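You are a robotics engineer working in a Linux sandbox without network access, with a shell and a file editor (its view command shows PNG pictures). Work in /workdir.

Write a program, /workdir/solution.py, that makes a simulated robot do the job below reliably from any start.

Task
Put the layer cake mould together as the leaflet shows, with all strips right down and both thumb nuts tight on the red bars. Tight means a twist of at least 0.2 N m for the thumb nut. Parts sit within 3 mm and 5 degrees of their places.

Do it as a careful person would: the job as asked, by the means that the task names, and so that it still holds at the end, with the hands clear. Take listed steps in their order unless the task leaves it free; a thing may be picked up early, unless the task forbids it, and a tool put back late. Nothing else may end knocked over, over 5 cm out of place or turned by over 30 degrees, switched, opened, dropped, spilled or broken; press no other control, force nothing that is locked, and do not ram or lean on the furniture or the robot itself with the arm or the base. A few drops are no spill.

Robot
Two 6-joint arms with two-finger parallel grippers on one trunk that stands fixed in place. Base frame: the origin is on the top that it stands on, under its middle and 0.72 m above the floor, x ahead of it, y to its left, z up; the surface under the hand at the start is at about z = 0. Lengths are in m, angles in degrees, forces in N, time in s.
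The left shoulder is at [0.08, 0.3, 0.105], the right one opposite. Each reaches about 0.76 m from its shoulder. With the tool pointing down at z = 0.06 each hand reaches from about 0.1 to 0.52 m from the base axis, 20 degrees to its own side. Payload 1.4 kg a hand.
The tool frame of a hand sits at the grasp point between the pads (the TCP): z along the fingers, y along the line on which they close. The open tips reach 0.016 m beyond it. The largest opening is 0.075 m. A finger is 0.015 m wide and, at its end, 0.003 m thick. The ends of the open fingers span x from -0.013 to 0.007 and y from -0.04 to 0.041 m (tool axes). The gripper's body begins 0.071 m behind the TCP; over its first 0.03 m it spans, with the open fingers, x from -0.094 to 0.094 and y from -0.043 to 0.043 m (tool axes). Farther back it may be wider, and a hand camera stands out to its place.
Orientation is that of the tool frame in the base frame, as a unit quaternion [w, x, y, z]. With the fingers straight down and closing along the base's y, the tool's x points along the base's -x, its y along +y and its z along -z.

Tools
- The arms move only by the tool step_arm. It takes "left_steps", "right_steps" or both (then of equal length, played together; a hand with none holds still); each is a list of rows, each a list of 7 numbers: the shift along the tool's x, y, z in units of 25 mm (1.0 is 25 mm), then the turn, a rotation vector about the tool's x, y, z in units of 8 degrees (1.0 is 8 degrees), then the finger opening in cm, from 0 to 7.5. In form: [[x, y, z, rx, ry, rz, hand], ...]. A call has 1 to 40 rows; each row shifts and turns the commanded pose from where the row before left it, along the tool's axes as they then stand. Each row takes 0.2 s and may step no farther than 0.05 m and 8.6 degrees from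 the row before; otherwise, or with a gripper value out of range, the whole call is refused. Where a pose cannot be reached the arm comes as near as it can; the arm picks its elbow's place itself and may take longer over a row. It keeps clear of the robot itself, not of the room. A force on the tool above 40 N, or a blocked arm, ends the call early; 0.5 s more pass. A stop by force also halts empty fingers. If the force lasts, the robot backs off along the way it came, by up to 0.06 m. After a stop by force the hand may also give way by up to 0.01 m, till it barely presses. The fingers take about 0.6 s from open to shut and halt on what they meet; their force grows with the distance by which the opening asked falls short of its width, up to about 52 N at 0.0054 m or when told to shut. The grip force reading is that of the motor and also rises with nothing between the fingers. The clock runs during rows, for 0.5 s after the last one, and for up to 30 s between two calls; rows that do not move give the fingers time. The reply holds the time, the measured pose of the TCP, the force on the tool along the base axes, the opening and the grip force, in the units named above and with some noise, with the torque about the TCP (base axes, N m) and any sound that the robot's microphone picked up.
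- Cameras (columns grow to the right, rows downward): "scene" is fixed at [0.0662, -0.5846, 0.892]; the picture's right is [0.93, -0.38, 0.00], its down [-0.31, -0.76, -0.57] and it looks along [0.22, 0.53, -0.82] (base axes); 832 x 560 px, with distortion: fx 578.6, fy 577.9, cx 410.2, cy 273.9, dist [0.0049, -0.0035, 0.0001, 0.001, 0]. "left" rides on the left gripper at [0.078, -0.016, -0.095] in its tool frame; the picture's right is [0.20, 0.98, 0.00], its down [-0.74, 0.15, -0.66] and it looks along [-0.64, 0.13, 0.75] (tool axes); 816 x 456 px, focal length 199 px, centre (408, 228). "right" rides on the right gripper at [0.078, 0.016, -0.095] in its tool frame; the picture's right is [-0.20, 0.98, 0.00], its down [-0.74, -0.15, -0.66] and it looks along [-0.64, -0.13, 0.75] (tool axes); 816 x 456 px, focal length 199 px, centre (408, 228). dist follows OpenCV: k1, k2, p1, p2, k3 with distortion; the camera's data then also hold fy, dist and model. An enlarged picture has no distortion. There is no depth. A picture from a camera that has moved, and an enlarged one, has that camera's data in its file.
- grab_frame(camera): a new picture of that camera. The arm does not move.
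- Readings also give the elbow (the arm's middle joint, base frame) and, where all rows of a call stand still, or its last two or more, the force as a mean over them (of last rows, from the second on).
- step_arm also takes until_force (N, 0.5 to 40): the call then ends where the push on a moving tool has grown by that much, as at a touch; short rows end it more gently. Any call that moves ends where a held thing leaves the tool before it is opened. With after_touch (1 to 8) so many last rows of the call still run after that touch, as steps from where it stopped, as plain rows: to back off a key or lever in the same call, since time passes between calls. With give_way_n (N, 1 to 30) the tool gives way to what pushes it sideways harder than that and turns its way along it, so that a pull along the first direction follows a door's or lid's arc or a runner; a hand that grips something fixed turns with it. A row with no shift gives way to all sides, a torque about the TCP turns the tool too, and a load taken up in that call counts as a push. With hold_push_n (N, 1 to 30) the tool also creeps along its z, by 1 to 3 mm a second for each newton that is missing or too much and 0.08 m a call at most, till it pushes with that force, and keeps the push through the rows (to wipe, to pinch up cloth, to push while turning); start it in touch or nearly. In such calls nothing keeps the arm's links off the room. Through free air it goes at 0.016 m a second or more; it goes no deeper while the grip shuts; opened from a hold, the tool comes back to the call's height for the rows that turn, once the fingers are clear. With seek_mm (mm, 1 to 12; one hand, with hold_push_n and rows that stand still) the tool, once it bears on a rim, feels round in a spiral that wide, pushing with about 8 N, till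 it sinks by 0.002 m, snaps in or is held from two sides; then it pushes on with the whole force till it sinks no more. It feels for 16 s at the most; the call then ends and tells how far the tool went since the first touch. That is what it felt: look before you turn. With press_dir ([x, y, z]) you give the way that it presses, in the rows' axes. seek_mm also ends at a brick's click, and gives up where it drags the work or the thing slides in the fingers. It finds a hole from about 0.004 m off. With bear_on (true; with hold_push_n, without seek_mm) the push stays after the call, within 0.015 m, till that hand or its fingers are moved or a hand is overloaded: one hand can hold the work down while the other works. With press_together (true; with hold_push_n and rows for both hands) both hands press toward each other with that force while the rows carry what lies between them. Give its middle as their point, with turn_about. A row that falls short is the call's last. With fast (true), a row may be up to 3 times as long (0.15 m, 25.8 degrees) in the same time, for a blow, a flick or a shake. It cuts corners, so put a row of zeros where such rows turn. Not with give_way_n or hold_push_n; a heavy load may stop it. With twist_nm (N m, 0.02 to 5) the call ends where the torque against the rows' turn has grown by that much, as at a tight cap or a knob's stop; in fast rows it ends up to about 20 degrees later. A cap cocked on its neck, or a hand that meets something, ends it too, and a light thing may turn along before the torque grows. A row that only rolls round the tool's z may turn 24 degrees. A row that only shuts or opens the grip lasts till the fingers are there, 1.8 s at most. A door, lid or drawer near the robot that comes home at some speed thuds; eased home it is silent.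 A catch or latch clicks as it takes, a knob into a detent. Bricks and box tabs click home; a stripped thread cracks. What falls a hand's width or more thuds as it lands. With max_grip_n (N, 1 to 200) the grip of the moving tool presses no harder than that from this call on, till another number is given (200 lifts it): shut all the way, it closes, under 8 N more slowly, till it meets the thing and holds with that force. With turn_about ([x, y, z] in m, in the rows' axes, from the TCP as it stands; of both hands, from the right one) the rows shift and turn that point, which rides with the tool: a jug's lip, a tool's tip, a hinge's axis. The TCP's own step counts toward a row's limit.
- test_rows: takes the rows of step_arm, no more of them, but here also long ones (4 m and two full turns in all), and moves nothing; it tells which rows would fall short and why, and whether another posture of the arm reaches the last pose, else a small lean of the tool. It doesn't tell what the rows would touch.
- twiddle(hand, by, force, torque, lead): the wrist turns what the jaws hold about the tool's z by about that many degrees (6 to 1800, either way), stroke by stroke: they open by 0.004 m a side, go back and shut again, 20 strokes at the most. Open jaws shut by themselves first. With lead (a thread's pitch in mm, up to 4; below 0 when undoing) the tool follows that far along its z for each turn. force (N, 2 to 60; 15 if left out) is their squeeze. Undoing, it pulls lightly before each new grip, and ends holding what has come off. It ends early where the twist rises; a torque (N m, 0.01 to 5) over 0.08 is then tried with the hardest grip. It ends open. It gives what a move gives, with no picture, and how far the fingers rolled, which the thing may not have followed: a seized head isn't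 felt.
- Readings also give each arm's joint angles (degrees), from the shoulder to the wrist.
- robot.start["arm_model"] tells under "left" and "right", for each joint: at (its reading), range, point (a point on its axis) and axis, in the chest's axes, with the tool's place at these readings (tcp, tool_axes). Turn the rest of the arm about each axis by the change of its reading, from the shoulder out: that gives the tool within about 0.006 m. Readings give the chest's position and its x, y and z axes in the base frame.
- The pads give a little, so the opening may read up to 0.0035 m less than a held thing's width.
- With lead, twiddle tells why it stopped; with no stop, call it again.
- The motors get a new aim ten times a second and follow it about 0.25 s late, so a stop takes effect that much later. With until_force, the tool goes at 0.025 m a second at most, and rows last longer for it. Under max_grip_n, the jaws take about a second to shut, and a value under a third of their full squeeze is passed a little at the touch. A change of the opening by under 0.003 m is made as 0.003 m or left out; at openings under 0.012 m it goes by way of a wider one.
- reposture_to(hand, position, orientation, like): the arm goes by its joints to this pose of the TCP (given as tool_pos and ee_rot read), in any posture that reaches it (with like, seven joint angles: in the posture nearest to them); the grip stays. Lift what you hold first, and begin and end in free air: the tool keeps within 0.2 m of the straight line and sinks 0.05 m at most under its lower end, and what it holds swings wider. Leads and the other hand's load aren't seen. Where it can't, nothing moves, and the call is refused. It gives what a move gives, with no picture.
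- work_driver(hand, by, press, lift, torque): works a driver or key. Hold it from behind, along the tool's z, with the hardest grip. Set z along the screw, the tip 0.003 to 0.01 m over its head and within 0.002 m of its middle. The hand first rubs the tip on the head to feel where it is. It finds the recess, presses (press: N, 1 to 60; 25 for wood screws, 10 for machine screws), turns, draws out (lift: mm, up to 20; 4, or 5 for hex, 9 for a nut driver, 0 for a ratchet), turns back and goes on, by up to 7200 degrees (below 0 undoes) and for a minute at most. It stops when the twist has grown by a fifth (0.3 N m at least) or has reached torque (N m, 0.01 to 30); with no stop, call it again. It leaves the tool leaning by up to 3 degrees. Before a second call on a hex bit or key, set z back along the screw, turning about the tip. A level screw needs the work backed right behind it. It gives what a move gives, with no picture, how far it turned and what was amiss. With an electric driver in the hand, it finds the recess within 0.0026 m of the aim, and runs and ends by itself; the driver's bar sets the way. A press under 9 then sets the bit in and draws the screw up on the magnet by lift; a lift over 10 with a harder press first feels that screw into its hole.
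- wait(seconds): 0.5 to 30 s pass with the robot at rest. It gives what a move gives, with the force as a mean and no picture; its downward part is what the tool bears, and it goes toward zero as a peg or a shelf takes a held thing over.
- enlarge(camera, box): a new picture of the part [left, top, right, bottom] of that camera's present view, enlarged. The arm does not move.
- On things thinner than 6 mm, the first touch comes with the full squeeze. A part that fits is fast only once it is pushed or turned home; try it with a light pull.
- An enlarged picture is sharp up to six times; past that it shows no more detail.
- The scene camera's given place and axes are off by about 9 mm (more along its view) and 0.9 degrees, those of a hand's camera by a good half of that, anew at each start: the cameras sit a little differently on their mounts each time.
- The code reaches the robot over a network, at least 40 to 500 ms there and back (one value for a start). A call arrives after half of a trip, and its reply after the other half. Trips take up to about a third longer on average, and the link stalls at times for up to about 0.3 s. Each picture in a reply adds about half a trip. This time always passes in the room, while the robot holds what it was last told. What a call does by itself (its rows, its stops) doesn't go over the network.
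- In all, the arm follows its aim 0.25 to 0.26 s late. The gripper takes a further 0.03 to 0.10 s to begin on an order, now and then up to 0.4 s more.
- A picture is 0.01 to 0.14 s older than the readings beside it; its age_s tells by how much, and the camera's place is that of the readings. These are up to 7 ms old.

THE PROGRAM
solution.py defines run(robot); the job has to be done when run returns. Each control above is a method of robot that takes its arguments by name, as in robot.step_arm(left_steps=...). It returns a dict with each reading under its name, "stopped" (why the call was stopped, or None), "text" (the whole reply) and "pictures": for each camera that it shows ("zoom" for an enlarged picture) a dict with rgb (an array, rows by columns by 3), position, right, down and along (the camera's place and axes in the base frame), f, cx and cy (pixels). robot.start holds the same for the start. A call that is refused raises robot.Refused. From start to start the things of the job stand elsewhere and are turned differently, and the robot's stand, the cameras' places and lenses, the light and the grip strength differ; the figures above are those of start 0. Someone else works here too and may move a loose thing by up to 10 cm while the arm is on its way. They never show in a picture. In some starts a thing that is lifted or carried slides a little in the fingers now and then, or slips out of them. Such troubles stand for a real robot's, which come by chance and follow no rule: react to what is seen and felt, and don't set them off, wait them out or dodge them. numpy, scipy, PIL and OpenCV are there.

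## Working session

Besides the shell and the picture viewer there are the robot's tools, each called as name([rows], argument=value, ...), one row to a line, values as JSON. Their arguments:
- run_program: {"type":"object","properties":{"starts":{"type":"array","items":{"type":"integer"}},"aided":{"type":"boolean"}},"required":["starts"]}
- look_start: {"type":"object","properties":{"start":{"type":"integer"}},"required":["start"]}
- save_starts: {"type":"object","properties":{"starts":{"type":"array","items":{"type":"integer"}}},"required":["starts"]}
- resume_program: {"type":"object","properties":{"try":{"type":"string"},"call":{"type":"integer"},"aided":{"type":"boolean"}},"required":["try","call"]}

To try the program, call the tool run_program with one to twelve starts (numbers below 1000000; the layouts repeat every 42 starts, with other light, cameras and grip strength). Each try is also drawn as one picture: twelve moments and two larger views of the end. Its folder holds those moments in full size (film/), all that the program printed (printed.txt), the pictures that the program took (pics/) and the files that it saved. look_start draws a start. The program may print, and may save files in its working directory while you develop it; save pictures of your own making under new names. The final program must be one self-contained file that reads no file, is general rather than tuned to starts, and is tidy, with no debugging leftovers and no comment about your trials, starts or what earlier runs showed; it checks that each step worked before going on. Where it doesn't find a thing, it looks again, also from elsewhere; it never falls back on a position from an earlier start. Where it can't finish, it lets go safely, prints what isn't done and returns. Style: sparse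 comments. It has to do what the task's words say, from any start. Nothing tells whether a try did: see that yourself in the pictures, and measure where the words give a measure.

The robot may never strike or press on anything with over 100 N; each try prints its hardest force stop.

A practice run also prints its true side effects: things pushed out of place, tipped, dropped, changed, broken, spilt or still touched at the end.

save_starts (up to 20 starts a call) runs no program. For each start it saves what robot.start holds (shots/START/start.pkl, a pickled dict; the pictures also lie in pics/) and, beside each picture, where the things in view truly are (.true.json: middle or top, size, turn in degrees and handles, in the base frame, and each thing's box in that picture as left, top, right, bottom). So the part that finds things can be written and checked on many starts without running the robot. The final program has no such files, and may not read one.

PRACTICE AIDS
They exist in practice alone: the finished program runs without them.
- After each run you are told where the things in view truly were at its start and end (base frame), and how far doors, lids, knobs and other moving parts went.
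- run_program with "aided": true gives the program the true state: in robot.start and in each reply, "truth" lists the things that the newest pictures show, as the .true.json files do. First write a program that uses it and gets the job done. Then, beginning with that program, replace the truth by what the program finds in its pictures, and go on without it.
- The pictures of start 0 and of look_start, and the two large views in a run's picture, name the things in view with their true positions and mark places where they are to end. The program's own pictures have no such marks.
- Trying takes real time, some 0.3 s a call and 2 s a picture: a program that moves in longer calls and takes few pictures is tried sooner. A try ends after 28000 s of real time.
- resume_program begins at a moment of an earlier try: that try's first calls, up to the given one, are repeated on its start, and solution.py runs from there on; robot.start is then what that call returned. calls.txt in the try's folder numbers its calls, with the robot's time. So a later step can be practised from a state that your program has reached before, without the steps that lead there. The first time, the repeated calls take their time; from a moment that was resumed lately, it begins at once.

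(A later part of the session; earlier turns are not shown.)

```bash
cd /workdir/dev; wc -l parts/*.py; cat parts/a_geometry.py parts/b_shapes.py parts/c_belief.py
```

```text
   81 parts/a_geometry.py
  167 parts/b_shapes.py
   95 parts/c_belief.py
  220 parts/d_vision.py
  248 parts/e_arm.py
  151 parts/f_bench.py
  224 parts/g_plan.py
  275 parts/h_job.py
 1461 total
"""Puts the layer cake mould together: long strips, cross strips, clamp bars, thumb nuts.

One Kalman filter holds the errors of the arms, the cameras and the things. Each picture
updates it by fitting the edges of the things' shapes. Lengths are in mm and angles in
radians, except in calls to the robot.
"""
from typing import NamedTuple

import cv2
import numpy as np
from numpy.linalg import inv, norm, solve
from scipy.optimize import linear_sum_assignment
from scipy.spatial.transform import Rotation

DEG = np.pi / 180
TABLE, PALE, WOOD, BRASS, GREEN, RED, DARK, OTHER = range(8)


class Trouble(Exception):
    """A step did not work."""


# Geometry

def rotation(vector):
    vector = np.array(vector, float)
    matrices = Rotation.from_rotvec(vector.reshape(-1, 3)).as_matrix()
    return matrices.reshape(vector.shape + (3,))


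def rotvec(matrix):
    vectors = Rotation.from_matrix(matrix.reshape(-1, 3, 3)).as_rotvec()
    return vectors.reshape(matrix.shape[:-1])


def pose(place=(0, 0, 0), axes=np.eye(3)):
    T = np.zeros(np.broadcast_shapes(np.shape(place)[:-1], axes.shape[:-2]) + (4, 4))
    T[..., :3, :3], T[..., :3, 3], T[..., 3, 3] = axes, place, 1
    return T


def upright(x=0, y=0, z=0, yaw=0):
    x, y, z, yaw = np.broadcast_arrays(x, y, z, yaw)
    return pose(np.stack([x, y, z], -1), rotation(yaw[..., None] * (0, 0, 1)))


def twist(x):
    return pose(x[..., :3], rotation(x[..., 3:]))


def untwist(T):
    return np.concatenate([T[..., :3, 3], rotvec(T[..., :3, :3])], -1)


def mapped(T, points):
    return points @ T[..., :3, :3].swapaxes(-1, -2) + T[..., None, :3, 3]


def adjoint(T):
    R = T[:3, :3]
    return np.block([[R, np.cross(T[:3, 3], R.T).T], [0 * R, R]])


def spread(*mm_and_degrees):
    return np.array(mm_and_degrees) * np.repeat([1, DEG], 3)


def grid(*axes):
    return np.stack(np.meshgrid(*axes, indexing="ij"), -1).reshape(-1, len(axes)).astype(float)


def circle(radius, z, count):
    angle = np.arange(count) * 2 * np.pi / count
    return np.c_[radius * np.cos(angle), radius * np.sin(angle), np.full(count, z)]


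def border(x, y, z, count=12):
    along = np.linspace(-1, 1, count)
    return np.vstack([grid(x * along, (-y, y), z), grid((-x, x), y * along, z)])


# Shapes

class Shape:
    """Edges to fit, boxes that hide and block, and patches whose colours tell the thing."""

    def __init__(self, name, height, *colours):
        self.name, self.height, self.colours = name, height, colours
        self.points, self.tangents = np.zeros((2, 0, 3))
        self.boxes = np.zeros((0, 2, 3))
        self.rods, self.patches = [], []

    def edge(self, a, b, step=3.0):
        a, run = np.array(a, float), np.subtract(b, a)
        count = max(1, round(norm(run) / step))
        shares = np.arange(1, count + 1)[:, None] / (count + 1)
        self.points = np.vstack([self.points, a + shares * run])
        self.tangents = np.vstack([self.tangents, np.tile(run / norm(run), (count, 1))])

    def rim(self, x0, x1, y0, y1, z, end_step=3.0):
        for x, y in ((x0, y0), (x1, y1)):
            self.edge((x0, y, z), (x1, y, z))
            self.edge((x, y0, z), (x, y1, z), end_step)

    def ring(self, radius, z, count):
        self.points = np.vstack([self.points, circle(radius, z, count)])
        self.tangents = np.vstack([self.tangents, np.cross((0, 0, 1), circle(1, 0, count))])

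    def box(self, x0, x1, y0, y1, z0, z1):
        self.boxes = np.concatenate([self.boxes, [[(x0, y0, z0), (x1, y1, z1)]]])

    def patch(self, points, worth):
        self.patches.append((points, np.array([worth.get(c, 0.0) for c in range(OTHER + 1)])))

    def on_table(self, inside, around, others=None):
        self.patch(inside, {TABLE: -2, **dict.fromkeys(self.colours, 1), **(others or {})})
        self.patch(around, {TABLE: 1, **dict.fromkeys(self.colours, -2)})

    def edges_from(self, eye):
        """All edge points and tangents, with the outlines of the rods as seen from eye."""
        points, tangents = [self.points], [self.tangents]
        for x, radius, z0, z1 in self.rods:
            dx, dy = eye[0] - x, eye[1]
            if np.hypot(dx, dy) > 2 * radius:
                opening = np.arccos(radius / np.hypot(dx, dy))
                for angle in np.arctan2(dy, dx) + np.array([opening, -opening]):
                    points.append(grid(x + radius * np.cos(angle), radius * np.sin(angle),
                                       np.arange(z0, z1, 2)))
                    tangents.append(0 * points[-1] + (0, 0, 1))
        return np.vstack(points), np.vstack(tangents)


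GROOVES, NOTCHES, STUDS = (-67.5, -22.5, 22.5, 67.5), (-56, 0, 56), (-88, 88)
LONG_SLOTS, CROSS_SLOTS = (-60, -20, 20, 60), (-40, 0, 40)
SLOT_FLOOR, RACK_TOP, GROOVE_FLOOR, DECK, STUD_TOP = 9, 21, 9, 13, 77


def plate_shape():
    shape = Shape("base plate", DECK, PALE)
    shape.rim(-115, 115, -90, 90, DECK)
    shape.box(-115, 115, -90, 90, 3, DECK)
    for y in GROOVES:
        shape.rim(-104.5, 104.5, y - 4.3, y + 4.3, DECK, 1.5)
    for x in STUDS:
        shape.rods.append((x, 4, DECK + 3, STUD_TOP - 3))
        shape.box(x - 2.7, x + 2.7, -2.7, 2.7, DECK, STUD_TOP)
    shape.on_table(np.vstack([border(110, 85, DECK), border(60, 45, DECK, 6)]),
                   border(123, 98, 7, 16), {WOOD: -2})
    return shape


def rack_shape(name, x, y, strips, strangers):
    shape = Shape(name, RACK_TOP, WOOD, BRASS)
    shape.rim(-x, x, -y, y, RACK_TOP)
    shape.box(-x, x, -y, y, 0, RACK_TOP)
    for corner in grid((-x, x), (-y, y)):
        shape.edge((*corner, 2), (*corner, RACK_TOP))
    shape.on_table(np.vstack([border(x - 5, y - 5, RACK_TOP), border(x / 2, y / 2, RACK_TOP, 6)]),
                   border(x + 10, y + 10, 10, 16), {strips: 0.7, strangers: -2})
    return shape


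def long_strip_shape():
    shape = Shape("long strip", 44, PALE)
    shape.box(-102, 102, -2.5, 2.5, 0, 24)
    for a, b in np.reshape([-102, *np.add.outer(NOTCHES, (-3, 3)).flat, 102], (-1, 2)):
        shape.box(a, b, -2.5, 2.5, 24, 42)
        shape.box(a + 2, b - 2, -2.5, 2.5, 42, 44)
        for x, y in ((a, -2.5), (b, 2.5)):
            shape.edge((a + 2, y, 44), (b - 2, y, 44))
            shape.edge((x, -2.5, 42), (x, 2.5, 42), 1.5)
        for x, y in grid((a, b), (-2.5, 2.5)):
            shape.edge((x, y, 0 if abs(x) == 102 else 24), (x, y, 42), 2)
    for y in (-2.5, 2.5):
        shape.edge((-102, y, 0), (102, y, 0))
    return shape


def cross_strip_shape():
    shape = Shape("cross strip", 40, GREEN)
    shape.box(-83, 83, -2.5, 2.5, 20, 40)
    shape.rim(-83, 83, -2.5, 2.5, 40, 1)
    for a, b in np.reshape([-83, *np.add.outer(GROOVES, (-3, 3)).flat, 83], (-1, 2)):
        shape.box(a, b, -2.5, 2.5, 0, 20)
        for y in (-2.5, 2.5):
            shape.edge((a + 2, y, 0), (b - 2, y, 0))
        for x, y in grid((a, b), (-2.5, 2.5)):
            shape.edge((x, y, 2), (x, y, 40 if abs(x) == 83 else 20), 2)
    return shape


def bar_shape():
    shape = Shape("clamp bar", 16, RED)
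    shape.rim(-80, 80, -11, 11, 16, 1.5)
    shape.ring(4.6, 16, 20)
    shape.box(-80, 80, -11, 11, 6, 16)
    for side in (-1, 1):
        shape.box(*sorted((side * 70.5, side * 80)), -11, 11, 0, 6)
        shape.edge((-70, side * 11, 6), (70, side * 11, 6))
        shape.edge((side * 80, -11, 0), (side * 80, 11, 0), 2)
    for corner in grid((-80, 80), (-11, 11)):
        shape.edge((*corner, 0), (*corner, 16), 2)
    shape.on_table(border(77, 8, 13), border(88, 19, 10))
    return shape


def nut_shape():
    shape = Shape("thumb nut", 16, BRASS, WOOD)
    shape.ring(14.5, 15.5, 48)
    shape.ring(4.1, 16, 24)
    shape.ring(14.5, 5, 48)
    shape.rods.append((0, 14.7, 6, 15))
    for x, y in ((10, 10), (13.4, 5), (5, 13.4)):
        shape.box(-x, x, -y, y, 5, 15.4)
    shape.on_table(np.vstack([circle(12, 13, 16), circle(12, 8, 8)]), circle(24, 10, 24))
    return shape


def leaflet_shape():
    """Its origin is the middle of its front foot, and it leans back along x."""
    shape = Shape("leaflet", 0, PALE)
    for z in range(0, 265, 53):
        shape.box(z / 2, 193, -210, 210, z, z + 53)
    sheet = grid(0, np.linspace(-200, 200, 16), (8, 40, 120, 250))
    sheet[:, 0] = sheet[:, 2] / 2
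    shape.on_table(sheet, np.vstack([grid((-10, -25), np.linspace(-200, 200, 16), 0),
                                     grid((10, 40, 70), (-260, -230, 230, 260), 0)]))
    return shape


def finger_shape(side):
    shape = Shape("finger", 0, DARK)
    corners = FINGER * (1, side, 1)
    for a, b, step in ((0, 1, 4), (1, 2, 3), (3, 4, 1), (4, 5, 3), (5, 6, 3)):
        shape.edge(corners[a], corners[b], step)
    return shape


# A finger's corners in the tool frame, with y counted outward from its pad.
FINGER = np.array([(-51.5, 2.2, -36.8), (-6.9, -0.4, 13), (4, 0.2, 15.5), (6, -0.2, 13.6),
                   (6, 2.5, 14.5), (5.9, 7.4, -12.6), (5.9, 18.5, -39), (4.7, 24.7, -60),
                   (6.3, 2.9, -53.5), (2, 26, -67), (-55, 3, -60), (-50, 22, -60)])
PLATE, BAR, NUT, LEAFLET = plate_shape(), bar_shape(), nut_shape(), leaflet_shape()
LONG, CROSS = long_strip_shape(), cross_strip_shape()
LONG_RACK = rack_shape("long strip holder", 113, 77, PALE, GREEN)
CROSS_RACK = rack_shape("cross strip holder", 94, 57, GREEN, PALE)


# Belief

class Belief:
    """The joint covariance of the errors of all frames."""

    def __init__(self):
        self.frames, self.cov = [], np.zeros((0, 0))

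    def save(self):
        return self.cov.copy(), [frame.value for frame in self.frames]

    def restore(self, saved):
        self.cov = saved[0].copy()
        for frame, value in zip(self.frames, saved[1]):
            frame.value = value

    def shift(self, errors):
        for frame in self.frames:
            frame.nudge(errors[frame.span])

    def measure(self, H, errors, sigmas):
        """Takes in that H times the state's error was found to be errors."""
        gain = solve(H @ self.cov @ H.T + np.diag(np.square(sigmas)), H @ self.cov).T
        self.shift(gain @ errors)
        self.cov = self.cov - gain @ H @ self.cov
        self.cov = (self.cov + self.cov.T) / 2


class Frame:
    """An uncertain pose within a parent frame, or within the world."""

    def __init__(self, belief, value, sigmas, parent=None):
        self.belief, self.value, self.parent = belief, value, parent
        self.span = slice(len(belief.cov), len(belief.cov) + len(sigmas))
        belief.frames.append(self)
        belief.cov = np.pad(belief.cov, (0, len(sigmas)))
        self.loosen(sigmas)

    def world(self):
        return self.parent.world() @ self.value if self.parent else self.value

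    def seen_from(self, other):
        return inv(other.world()) @ self.world()

    def freedoms(self):
        return adjoint(self.world())

    def jacobian(self):
        J = self.parent.jacobian() if self.parent else np.zeros((6, len(self.belief.cov)))
        J[:, self.span] = self.freedoms()
        return J

    def jacobian_from(self, other):
        """How the state's errors move this frame against the other, in this frame's axes."""
        return adjoint(inv(self.world())) @ (self.jacobian() - (other.jacobian() if other else 0))

    def doubt_from(self, other):
        H = self.jacobian_from(other)
        return H @ self.belief.cov @ H.T

    def nudge(self, errors):
        if errors.any():
            self.value = self.value @ twist(errors)

    def loosen(self, sigmas):
        self.belief.cov[self.span, self.span] += np.diag(np.square(sigmas))

    def reset(self, value, sigmas, keep=0.0):
        self.value = value
        self.belief.cov[self.span] *= keep
        self.belief.cov[:, self.span] *= keep
        self.loosen(sigmas * np.sqrt(1 - keep ** 2))

    def attach(self, parent):
        change = np.eye(len(self.belief.cov))
        change[self.span] = self.jacobian_from(parent)
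        self.belief.cov = change @ self.belief.cov @ change.T
        self.value, self.parent = self.seen_from(parent) if parent else self.world(), parent


class Body(Frame):
    """A thing; its value is None while its place is unknown."""

    def __init__(self, belief, shape, value=None, sigmas=np.zeros(6), parent=None):
        super().__init__(belief, value, sigmas, parent)
        self.shape, self.last = shape, upright(300)

    def forget(self):
        self.last, self.parent = self.world(), None
        self.reset(None, np.zeros(6))

    def known(self):
        return self.value is not None and (not isinstance(self.parent, Body) or self.parent.known())
```

```bash
cd /workdir/dev; cat parts/d_vision.py parts/e_arm.py
```

```text
# Vision

def camera_pose(picture):
    axes = np.array([picture["right"], picture["down"], picture["along"]]).T
    return pose(1000 * np.array(picture["position"]), rotation(rotvec(axes)))


def log_colours(rgb):
    logs = np.log(cv2.GaussianBlur(rgb.astype(np.float32), (0, 0), 0.7) + 6)
    return logs[..., 0] - logs[..., 1], logs[..., 2] - logs[..., 1], logs.mean(2)


def table_tone(rgb):
    """The colour of the blue table top, by which a camera's cast is taken out."""
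    red, blue, light = log_colours(rgb)
    tone, least = np.array([-0.25, 0.13, np.log(110)]), 0.1
    for _ in range(3):
        table = (blue - red > least) & (blue > -0.05) & (light > np.log(45))
        if table.mean() > 0.02:
            tone = np.array([np.median(channel[table]) for channel in (red, blue, light)])
            least = tone[1] - tone[0] - 0.1
    return tone


class Camera(Frame):
    def __init__(self, belief, name, picture, value, sigmas, parent=None):
        super().__init__(belief, value, sigmas, parent)
        self.name, self.nominal, self.tone = name, value, table_tone(picture["rgb"])


class View:
    """A picture without distortion, with a colour label for each pixel."""

    def __init__(self, camera, picture):
        self.camera, self.f = camera, float(picture["f"])
        self.centre = np.array([picture["cx"], picture["cy"]]) - 0.5
        rgb = np.ascontiguousarray(picture["rgb"])
        if "dist" in picture:
            lens, ideal = (np.c_[np.diag([self.f, fy, 0])[:, :2], [*self.centre, 1]]
                           for fy in (picture["fy"], self.f))
            rgb = cv2.undistort(rgb, lens, np.array(picture["dist"], float), None, ideal)
        self.image = rgb.astype(np.float32)
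        self.size = np.array(rgb.shape[1::-1])
        self.hidden = np.zeros(rgb.shape[:2], np.uint8)
        red, blue, light = (channel - tone for channel, tone in zip(log_colours(rgb), camera.tone))
        red, blue = red - 0.27, blue + 0.14
        rules = {RED: (red > 0.55) & (blue > -1.2 * red),
                 GREEN: (red < -0.22) & (blue < -0.25),
                 BRASS: (red > 0) & (blue < -1.3),
                 WOOD: (red > 0.05) & (blue < -0.4),
                 DARK: (light < -1.5) | ((light < -0.62) & (blue - red < 0.2)
                                         & (abs(red) < 0.25) & (blue > -0.4)),
                 TABLE: (blue - red > 0.17) & (blue > -0.08),
                 PALE: (abs(red) < 0.2) & (blue > -0.35) & (blue < 0.15)}
        self.label = np.select(list(rules.values()), list(rules), OTHER).astype(np.uint8)

    def pixels(self, points):
        return points[..., :2] / np.maximum(points[..., 2:], 1e-3) * self.f + self.centre

    def lookup(self, layer, pixels, outside):
        index = np.rint(np.clip(pixels, -1, self.size)).astype(int) + 1
        return np.pad(layer, 1, constant_values=outside)[index[..., 1], index[..., 0]]

    def hide(self, points):
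        """Masks the convex hull of these points of the world."""
        local = mapped(inv(self.camera.world()), points)
        if local[:, 2].min() > 5:
            hull = cv2.convexHull(np.rint(self.pixels(local)).astype(np.int32))
            for layer, mark in ((self.hidden, 1), (self.label, OTHER)):
                cv2.fillConvexPoly(layer, hull, mark)
                cv2.polylines(layer, [hull], True, mark, 1 + round(self.f / 70))

    def likeness(self, shape, poses):
        """How well the colours fit the shape at each of these poses; 2 is perfect."""
        local = inv(self.camera.world()) @ poses
        return sum(worth[self.lookup(self.label, self.pixels(mapped(local, points)), OTHER)].mean(-1)
                   for points, worth in shape.patches)

    def best_match(self, shape, start, cov, rng):
        """The likeliest twist of the pose start within cov, by the cross-entropy method."""
        mean, least, prior = np.zeros(6), 0.002 * cov, inv(cov + 1e-12 * np.eye(6))
        for _ in range(9):
            trials = rng.multivariate_normal(mean, cov, 500, method="eigh")
            scores = self.likeness(shape, start @ twist(trials))
            scores -= 0.004 * (trials @ prior * trials).sum(1)
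            best = trials[np.argsort(-scores)[:40]]
            cov = (best - mean).T @ (best - mean) / len(best) + least
            mean = best.mean(0)
        return mean

    def candidates(self, shape, rng):
        """The best poses for a shape anywhere on the table, with their likeness."""
        rows, columns = np.nonzero(np.isin(self.label, shape.colours))
        eye = self.camera.world()
        rays = np.c_[(np.c_[columns, rows] - self.centre) / self.f, 1 + 0 * rows] @ eye[:3, :3].T
        x, y, _ = (eye[:3, 3] + rays * (shape.height - eye[2, 3]) / np.minimum(rays[:, 2:], -1e-6)).T
        near = (x > 50) & (x < 750) & (abs(y) < 650)
        cells = np.unique(np.rint(np.c_[x, y][near] / 5), axis=0) * 5
        if not len(cells):
            return []
        x, y = cells[rng.integers(len(cells), size=min(6000, 30 * len(cells)))].T
        poses = upright(x, y, 0, rng.uniform(-np.pi, np.pi, len(x)))
        scores, found = self.likeness(shape, poses), []
        while len(found) < 5 and scores.max() > 0.3:
            start = poses[scores.argmax()]
            scores[norm(poses[:, :3, 3] - start[:3, 3], axis=1) < 30] = 0
            cov = np.diag(spread(15, 15, 0, 0, 0, 15) ** 2)
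            best = start @ twist(self.best_match(shape, start, cov, rng))
            found.append((self.likeness(shape, best), best))
        return sorted(found, key=lambda pair: -pair[0])


def occluded(eye, points, solids):
    hidden = np.zeros(len(points), bool)
    for shape, place in solids:
        local = mapped(inv(place), np.vstack([eye, points]))
        rays = (local[1:] - local[0])[:, None] + 1e-9
        faces = (shape.boxes + [[0.05], [-0.05]] - local[0]).swapaxes(0, 1)[:, None] / rays
        enter, leave = faces.min(0).max(2), faces.max(0).min(2)
        hidden |= ((enter < leave) & (enter < 1) & (leave > 0)).any(1)
    return hidden


class Outline:
    """The edge points of a body that a view should show, and the edges found near them."""

    def __init__(self, view, body, solids):
        self.view, self.body = view, body
        T = body.seen_from(view.camera)
        points, tangents = body.shape.edges_from(inv(T)[:3, 3])
        local = mapped(T, points)
        pixels = view.pixels(local)
        shown = (view.lookup(view.hidden, pixels, 1) == 0) & (local[:, 2] > 20)
        shown &= ((pixels > 3) & (pixels < view.size - 4)).all(1)
        shown &= norm(np.cross(local, tangents @ T[:3, :3].T), axis=1) > 0.12 * norm(local, axis=1)
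        shown[shown] = ~occluded(view.camera.world()[:3, 3], mapped(body.world(), points[shown]), solids)
        self.points, self.tangents = points[shown], tangents[shown]
        self.jacobian = body.jacobian_from(view.camera)

    def search(self, reach):
        view, T = self.view, self.body.seen_from(self.view.camera)
        self.pixels = view.pixels(mapped(T, self.points))
        along = view.pixels(mapped(T, self.points + 0.1 * self.tangents)) - self.pixels
        along = (along / norm(along, axis=1, keepdims=True))[:, None]
        self.normals = along[..., ::-1] * (-1, 1)
        steps = np.arange(-np.ceil(reach) - 2, np.ceil(reach) + 2.1, 0.5)
        line = self.pixels[:, None] + steps[:, None] * self.normals
        profile = sum(cv2.remap(view.image, (line + side * along).astype(np.float32), None,
                                cv2.INTER_LINEAR, borderMode=cv2.BORDER_REPLICATE)
                      for side in (-1.2, 0, 1.2)) / 3
        slope = norm(profile[:, 3:] - profile[:, :-3], axis=2)
        light = norm(profile[:, 4:-1] + profile[:, 1:-4], axis=2) / 2
        before, peak, after = slope[:, :-2], slope[:, 1:-1], slope[:, 2:]
        bend = np.minimum(before - 2 * peak + after, -1e-6)
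        self.offsets = steps[2:-3] + 0.25 + 0.25 * np.clip((before - after) / bend, -1, 1)
        self.strength = (peak > before) * (peak >= after) * np.clip((peak - 5) / (0.3 * light + 15), 0, 1)
        spots = self.pixels[:, None] + self.offsets[..., None] * self.normals
        sides = view.lookup(view.label, np.array([spots - 2 * self.normals, spots + 2 * self.normals]), OTHER)
        self.strength *= np.where(np.isin(sides, self.body.shape.colours).any(0), 1, 0.15)
        self.strength *= view.lookup(view.hidden, spots, 1) == 0

    def pull(self, sigma):
        """Information matrix and gradient for the body's pose; also weighs each point."""
        T = self.body.seen_from(self.view.camera)
        local, normals = mapped(T, self.points), self.normals[:, 0]
        gaps = self.offsets - ((self.view.pixels(local) - self.pixels) * normals).sum(1)[:, None]
        shares = self.strength * np.exp(-0.5 * (gaps / sigma) ** 2)
        total = shares.sum(1) + 1e-9
        self.weights = total / (total + 0.12)
        slopes = np.c_[normals, -(normals * local[:, :2]).sum(1) / local[:, 2]]
        slopes = slopes * self.view.f / local[:, 2:] @ T[:3, :3]
        J = np.c_[slopes, np.cross(self.points, slopes)]
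        weighted = J.T * self.weights / (3 * sigma ** 2)
        information, gradient = weighted @ J, weighted @ ((shares * gaps).sum(1) / total)
        damping = np.eye(6) + information * spread(0.12, 0.12, 0.12, 0.05, 0.05, 0.03) ** 2
        return solve(damping, information), solve(damping, gradient)


class Fit:
    """How well edges were met, and how unlikely the change was that it took (chi squared)."""

    def __init__(self, outlines, surprise):
        self.outlines, self.surprise = {outline.body: outline for outline in outlines}, surprise

    def support(self, body, parts=()):
        """The share of the edges that were met, lengthwise or crosswise, whichever is less."""
        outlines = [self.outlines[part] for part in (body, *parts) if part in self.outlines]
        if not outlines:
            return 0.0
        weights = np.concatenate([outline.weights for outline in outlines])
        runs = np.vstack([outline.tangents @ outline.body.seen_from(body)[:3, :3].T for outline in outlines])
        return min(weights[across].mean() for across in (abs(runs[:, :2]) < 0.8).T if across.sum() >= 7)


def fit_edges(view, bodies, solids, blur):
    """Updates the belief so that the bodies' edges meet the view's; blur is the doubt in pixels."""
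    belief, finest = view.camera.belief, 0.7
    prior, errors = belief.save(), np.zeros(len(belief.cov))
    sigmas = np.geomspace(blur, finest, max(2, int(np.log(blur / finest) / 0.4) + 2))
    for level, sigma in enumerate(sigmas):
        if level in (0, len(sigmas) - 2):
            places = [(body.shape, body.world()) for body in solids]
            outlines = [Outline(view, body, places) for body in bodies]
            outlines = [outline for outline in outlines if len(outline.points) >= 15]
        for outline in outlines:
            outline.search(2.5 * sigma)
        for _ in range(4):
            information, gradient = np.zeros_like(belief.cov), np.zeros_like(errors)
            for outline in outlines:
                own_information, own_gradient = outline.pull(sigma)
                information += outline.jacobian.T @ own_information @ outline.jacobian
                gradient += outline.jacobian.T @ own_gradient
            cov = solve(np.eye(len(errors)) + prior[0] @ information, prior[0])
            errors += 1.3 * (cov @ (gradient + information @ errors) - errors)
            belief.restore(prior)
            belief.shift(errors)
    belief.cov = (cov + cov.T) / 2
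    return Fit(outlines, errors @ gradient)


# Arms

JOINTS = [0, 1, 3, 4, 5, 6]
FRICTION = np.array([0.25, 0.65, 0.6, 0.35, 0.4, 0.33]) * DEG   # lag at which a joint moves
PLAY = spread(0.4, 0.4, 0.25, 0.06, 0.06, 0.08)                 # what the arm's model leaves over
PARKED = np.array([-30, -25, 113, 75, 90, 0]) * DEG
ROW = np.array([25, 25, 25, 8 * DEG, 8 * DEG, 8 * DEG])
# Spheres (x, y, z, radius) that fill the gripper's body and camera, in the tool frame.
GRIPPER = np.array([(-44, 0, -120, 48), (-70, 22, -95, 24), (-70, -22, -95, 24), (-20, 28, -93, 24),
                    (-20, -28, -93, 24), (30, 0, -125, 25), (72, 0, -110, 30)], float)


class Linkage(Frame):
    """An arm's joints; its value holds their offsets and their droop under gravity."""

    def __init__(self, belief, start, side):
        model = start["arm_model"][side]
        points = 1000 * np.array(model["point"])[JOINTS]
        self.stand = pose(1000 * np.array(start["chest position"]) + points[0])
        sigmas = np.array([3, 2, 2, 3, 1.5, 3.5, 0, 0.5, 0.6, 1.5, 0.5, 0]) * DEG
        super().__init__(belief, np.zeros(12), sigmas, Frame(belief, self.stand, spread(4, 4, 3, 0.9, 0.9, 0)))
        self.points, self.axes = points - points[0], np.array(model["axis"])[JOINTS]
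        self.axes /= norm(self.axes, axis=1, keepdims=True)
        self.screws = np.zeros((6, 4, 4))
        self.screws[:, :3, :3] = np.cross(np.eye(3), self.axes[:, None])
        self.screws[:, :3, 3] = np.cross(self.points, self.axes)
        self.zero = np.array(model["at"])[JOINTS] * DEG
        self.q = self.zero.copy()
        self.tip = pose(1000 * np.array(model["tcp"]) - points[0],
                        rotation(rotvec(np.array(model["tool_axes"]).T)))
        self.low, self.high = (np.array(model["range"])[JOINTS] + (5, -5)).T * DEG
        self.low[2] = 38 * DEG   # near a straight elbow the readings mislead

    def chain(self, q, base):
        """The tool's pose, the joints' axes and the joints' points."""
        angles = (q - self.zero)[..., None, None]
        links = np.eye(4) + np.sin(angles) * self.screws + (1 - np.cos(angles)) * (self.screws @ self.screws)
        for i in range(6):
            base = links[..., i, :, :] = base @ links[..., i, :, :]
        axes = (links[..., :3, :3] @ self.axes[..., None])[..., 0]
        return base @ self.tip, axes, mapped(links, self.points[:, None])[..., 0, :]

    def as_read(self, q):
        return self.chain(q, self.stand)

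    def levers(self, q):
        tool, axes, points = self.as_read(q)
        return np.cross(axes, points - mapped(tool, GRIPPER[:1, :3]))[..., 2] / 250

    def as_built(self, q):
        return self.chain(q + self.value[:6] + self.value[6:] * self.levers(q), self.parent.world())

    def world(self):
        key = (self.q.tobytes(), self.value.tobytes(), self.parent.value.tobytes())
        if getattr(self, "memo", [None])[0] != key:
            self.memo = key, self.as_built(self.q)[0]
        return self.memo[1]

    def freedoms(self):
        _, axes, points = self.as_built(self.q)
        J = np.c_[np.cross(points, axes), axes].T
        return np.c_[J, J * self.levers(self.q)]

    def nudge(self, errors):
        self.value = self.value + errors

    def inverse(self, goals, q, chain, lever=150.0, slack=0.0):
        """Joint angles nearest to the goals, and the miss; lever weighs turns against shifts."""
        q = np.array(np.broadcast_to(q, goals.shape[:-2] + (6,)))
        low, high = self.low - slack, self.high + slack
        for _ in range(25):
            tool, axes, points = chain(q)
            miss = np.concatenate([goals[..., :3, 3] - tool[..., :3, 3],
                                   lever * rotvec(goals[..., :3, :3] @ inv(tool[..., :3, :3]))], -1)
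            J = np.concatenate([np.cross(axes, tool[..., None, :3, 3] - points), lever * axes], -1)
            for _ in range(2):
                step = solve(J @ J.swapaxes(-1, -2) + 4 * np.eye(6), J @ miss[..., None])[..., 0]
                J = J * ~((q <= low) & (step < 0) | (q >= high) & (step > 0))[..., None]
            if abs(step).max() < 1e-5:
                break
            q = np.clip(q + step / np.maximum(1, abs(step).max(-1, keepdims=True) / 0.4), low, high)
        return q, norm(miss, axis=-1)

    def guess(self, goals):
        """A posture from which the inverse finds the goals with the elbow up."""
        reach = goals[..., :3, 3] - self.stand[:3, 3]
        q = np.zeros(goals.shape[:-2] + (6,)) + np.array([0, 25, 75, 75, 90, 0]) * DEG
        q[..., 0] = np.arctan2(reach[..., 1], reach[..., 0]) * np.sign(self.axes[0, 2])
        tool, axes, _ = self.as_read(q)
        now, then = tool[..., :3, 1], goals[..., :3, 1]
        q[..., 5] = np.arctan2((np.cross(now, then) * axes[..., 5, :]).sum(-1), (now * then).sum(-1))
        return np.clip(q, self.low, self.high)


class Hand:
    """Moves one arm. The command runs ahead of the joints by their sag and their friction."""

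    def __init__(self, robot, belief, side):
        self.robot, self.side = robot, side
        self.arm = Linkage(belief, robot.start, side)
        self.tool = Frame(belief, np.eye(4), PLAY, self.arm)
        picture = robot.start["pictures"][side]
        mount = inv(self.arm.stand @ self.arm.tip) @ camera_pose(picture)
        self.camera = Camera(belief, side, picture, mount, spread(4, 3.5, 5, 0.3, 0.3, 0.3), self.tool)
        self.fingers = [Body(belief, finger_shape(sign), pose((0, 37.5 * sign, 0)), parent=self.tool)
                        for sign in (-1, 1)]
        self.held, self.opening, self.calibrated = None, 75.0, False
        self.command, self.sag = self.arm.q.copy(), np.zeros(6)
        self.read(robot.start)

    def read(self, reply):
        self.gap = 1000 * reply[self.side + "_finger_gap"]
        self.force = np.array(reply[self.side + "_ft_force"])
        # The tool's place is read more finely than the angles.
        q = np.array(reply[self.side + "_joint angles"])[JOINTS] * DEG
        tool, axes, points = self.arm.as_read(q)
        J = np.cross(axes, tool[:3, 3] - points)
        miss = 1000 * np.array(reply[self.side + "_tool_pos"]) - tool[:3, 3]
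        self.arrive(q + J @ solve(J.T @ J + 2e4 * np.eye(3), miss))

    def arrive(self, q):
        way = abs(q - self.arm.q).max()
        keep = np.exp(-np.sqrt(way / (5 * DEG)))
        self.tool.reset(twist(keep * untwist(self.tool.value)), PLAY, keep)
        self.arm.loosen(np.repeat([0.02 * DEG * np.sqrt(way), 0], 6))
        self.arm.q = q

    def poses(self, q):
        return self.arm.as_built(q)[0] @ self.tool.value

    def angles(self, goals, q=None, **options):
        q = self.arm.guess(goals) if q is None else q
        return self.arm.inverse(goals @ inv(self.tool.value), q, self.arm.as_built, **options)

    def finger_points(self, opening):
        return [(FINGER + (0, opening / 2, 0)) * (1, side, 1) for side in (-1, 1)]

    def spheres(self, q):
        """Centres and radii of spheres that fill the arm and the gripper's body."""
        tool, _, points = self.arm.as_built(q)
        shares = np.linspace(0, 1, 6)[:, None]
        links = [points[..., [i], :] * (1 - shares) + points[..., [i + 1], :] * shares for i in (1, 2)]
        links += [points[..., 4:, :], mapped(tool, GRIPPER[:, :3])]
        return np.concatenate(links, -2), np.r_[np.full(14, 42), GRIPPER[:, 3]]

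    def call(self, control, **arguments):
        reply = getattr(self.robot, control)(**arguments)
        self.read(reply)
        if reply["stopped"]:
            self.command = self.arm.q + self.sag
        return reply["stopped"]

    def send(self, commands, opening=None, **options):
        """Plays commanded joint angles, one to a row; returns why it stopped, if it did."""
        self.opening = self.opening if opening is None else opening
        for first in range(0, len(commands), 40):
            batch = np.array([self.command, *commands[first:first + 40]])
            poses = self.arm.as_read(batch)[0]
            rows = np.insert(untwist(inv(poses[:-1]) @ poses[1:]) / ROW, 6, self.opening / 10, axis=1)
            self.command = batch[-1]
            stopped = self.call("step_arm", **{self.side + "_steps": rows.tolist()}, **options)
            if stopped:
                return stopped
        return None

    def paced(self, commands, pace, turn=7.5):
        """The way through these commands, cut into rows of at most pace mm and turn degrees."""
        way = np.array([self.command, *commands])
        way = np.concatenate([np.linspace(a, b, 8) for a, b in zip(way, way[1:])])
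        poses = self.arm.as_read(way)[0]
        steps = untwist(inv(poses[:-1]) @ poses[1:])
        rows = np.maximum(norm(steps[:, :3], axis=1) / pace, norm(steps[:, 3:], axis=1) / (turn * DEG))
        rows = np.r_[0, np.cumsum(rows + 1e-9)]
        marks = np.linspace(0, rows[-1], int(rows[-1]) + 2)[1:]
        return np.array([np.interp(marks, rows, joint) for joint in way.T]).T

    def leading(self, path):
        """The commands under which the joints keep to the path despite their friction."""
        q, lead, commands = self.arm.q, self.command - self.sag - self.arm.q, []
        lead = np.clip(lead, -FRICTION, FRICTION)
        for target in path:
            lead = np.clip(lead + FRICTION * (target - q) / (0.1 * DEG), -FRICTION, FRICTION)
            commands.append(target + self.sag + lead)
            q = target
        return commands

    def follow(self, path, pace=25.0, turn=7.5, free=True, **options):
        """Moves along joint angles; unless free, the hand may meet something on the way."""
        commands = self.paced(self.leading(path), pace, turn)
        stopped = self.send([*commands, commands[-1]], fast=turn > 8, **options)
        if free and (stopped or norm(self.miss(path[-1])[:3]) > 15):
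            raise Trouble(f"the {self.side} arm was held up")
        if free:
            self.sag += 0.3 * np.clip(path[-1] - self.arm.q, -0.6 * DEG, 0.6 * DEG)
        return stopped

    def miss(self, q):
        """How the tool, or what it holds, lies off where these joint angles would put it."""
        point = self.held.value if self.held else np.eye(4)
        return untwist(inv(self.poses(q) @ point) @ self.tool.world() @ point)

    def straight(self, goal):
        """Joint angles along a straight line from here to the goal."""
        here = self.tool.world()
        way = untwist(inv(here) @ goal)
        shares = np.linspace(0, 1, 2 + int(norm(way[:3]) / 8 + norm(way[3:]) / (5 * DEG)))[1:, None]
        path, miss = self.angles(here @ twist(shares * way), self.arm.q, slack=2 * DEG)
        if miss.max() > 2:
            raise Trouble(f"the {self.side} arm can't reach")
        return path

    def swing(self, q):
        """Goes through free air by the joints. This also tells the robot's own command anew."""
        command = self.leading([q])[0] - self.sag
        goal = self.arm.as_read(command)[0]
        try:
            stopped = self.call("reposture_to", hand=self.side, position=(goal[:3, 3] / 1000).tolist(),
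                                orientation=Rotation.from_matrix(goal[:3, :3]).as_quat(scalar_first=True).tolist(),
                                like=np.insert(command / DEG, 2, 0).tolist())
        except self.robot.Refused:
            self.follow([q])
            return
        if stopped:
            raise Trouble(f"the {self.side} arm was stopped: {stopped}")
        self.command, self.sag = command, np.zeros(6)

    def settle(self, goal, tolerance):
        """Centres the tool on the goal by fading shakes that free the joints of their friction."""
        q = self.straight(goal)[-1]
        shakes = np.outer(np.arange(7, -1, -1) / 4 * (-1) ** np.arange(8), FRICTION * (1, 1, -1, 1, 1, 1))
        for _ in range(2):
            miss = self.miss(q)
            if norm(miss[:2]) + 60 * abs(miss[5]) < tolerance:
                break
            if self.send([*self.paced([q + self.sag], 10), *(q + self.sag + shakes)]):
                raise Trouble(f"the {self.side} arm was held up")
            self.sag += 0.5 * np.clip(q - self.arm.q, -0.6 * DEG, 0.6 * DEG)

    def holds(self, width):
        return abs(self.gap - width + 1.5) < 2.6

    def relax(self):
        self.send([self.arm.q + self.sag] * 2)

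    def grip(self, opening):
        self.send([self.command] * 2, opening)
```

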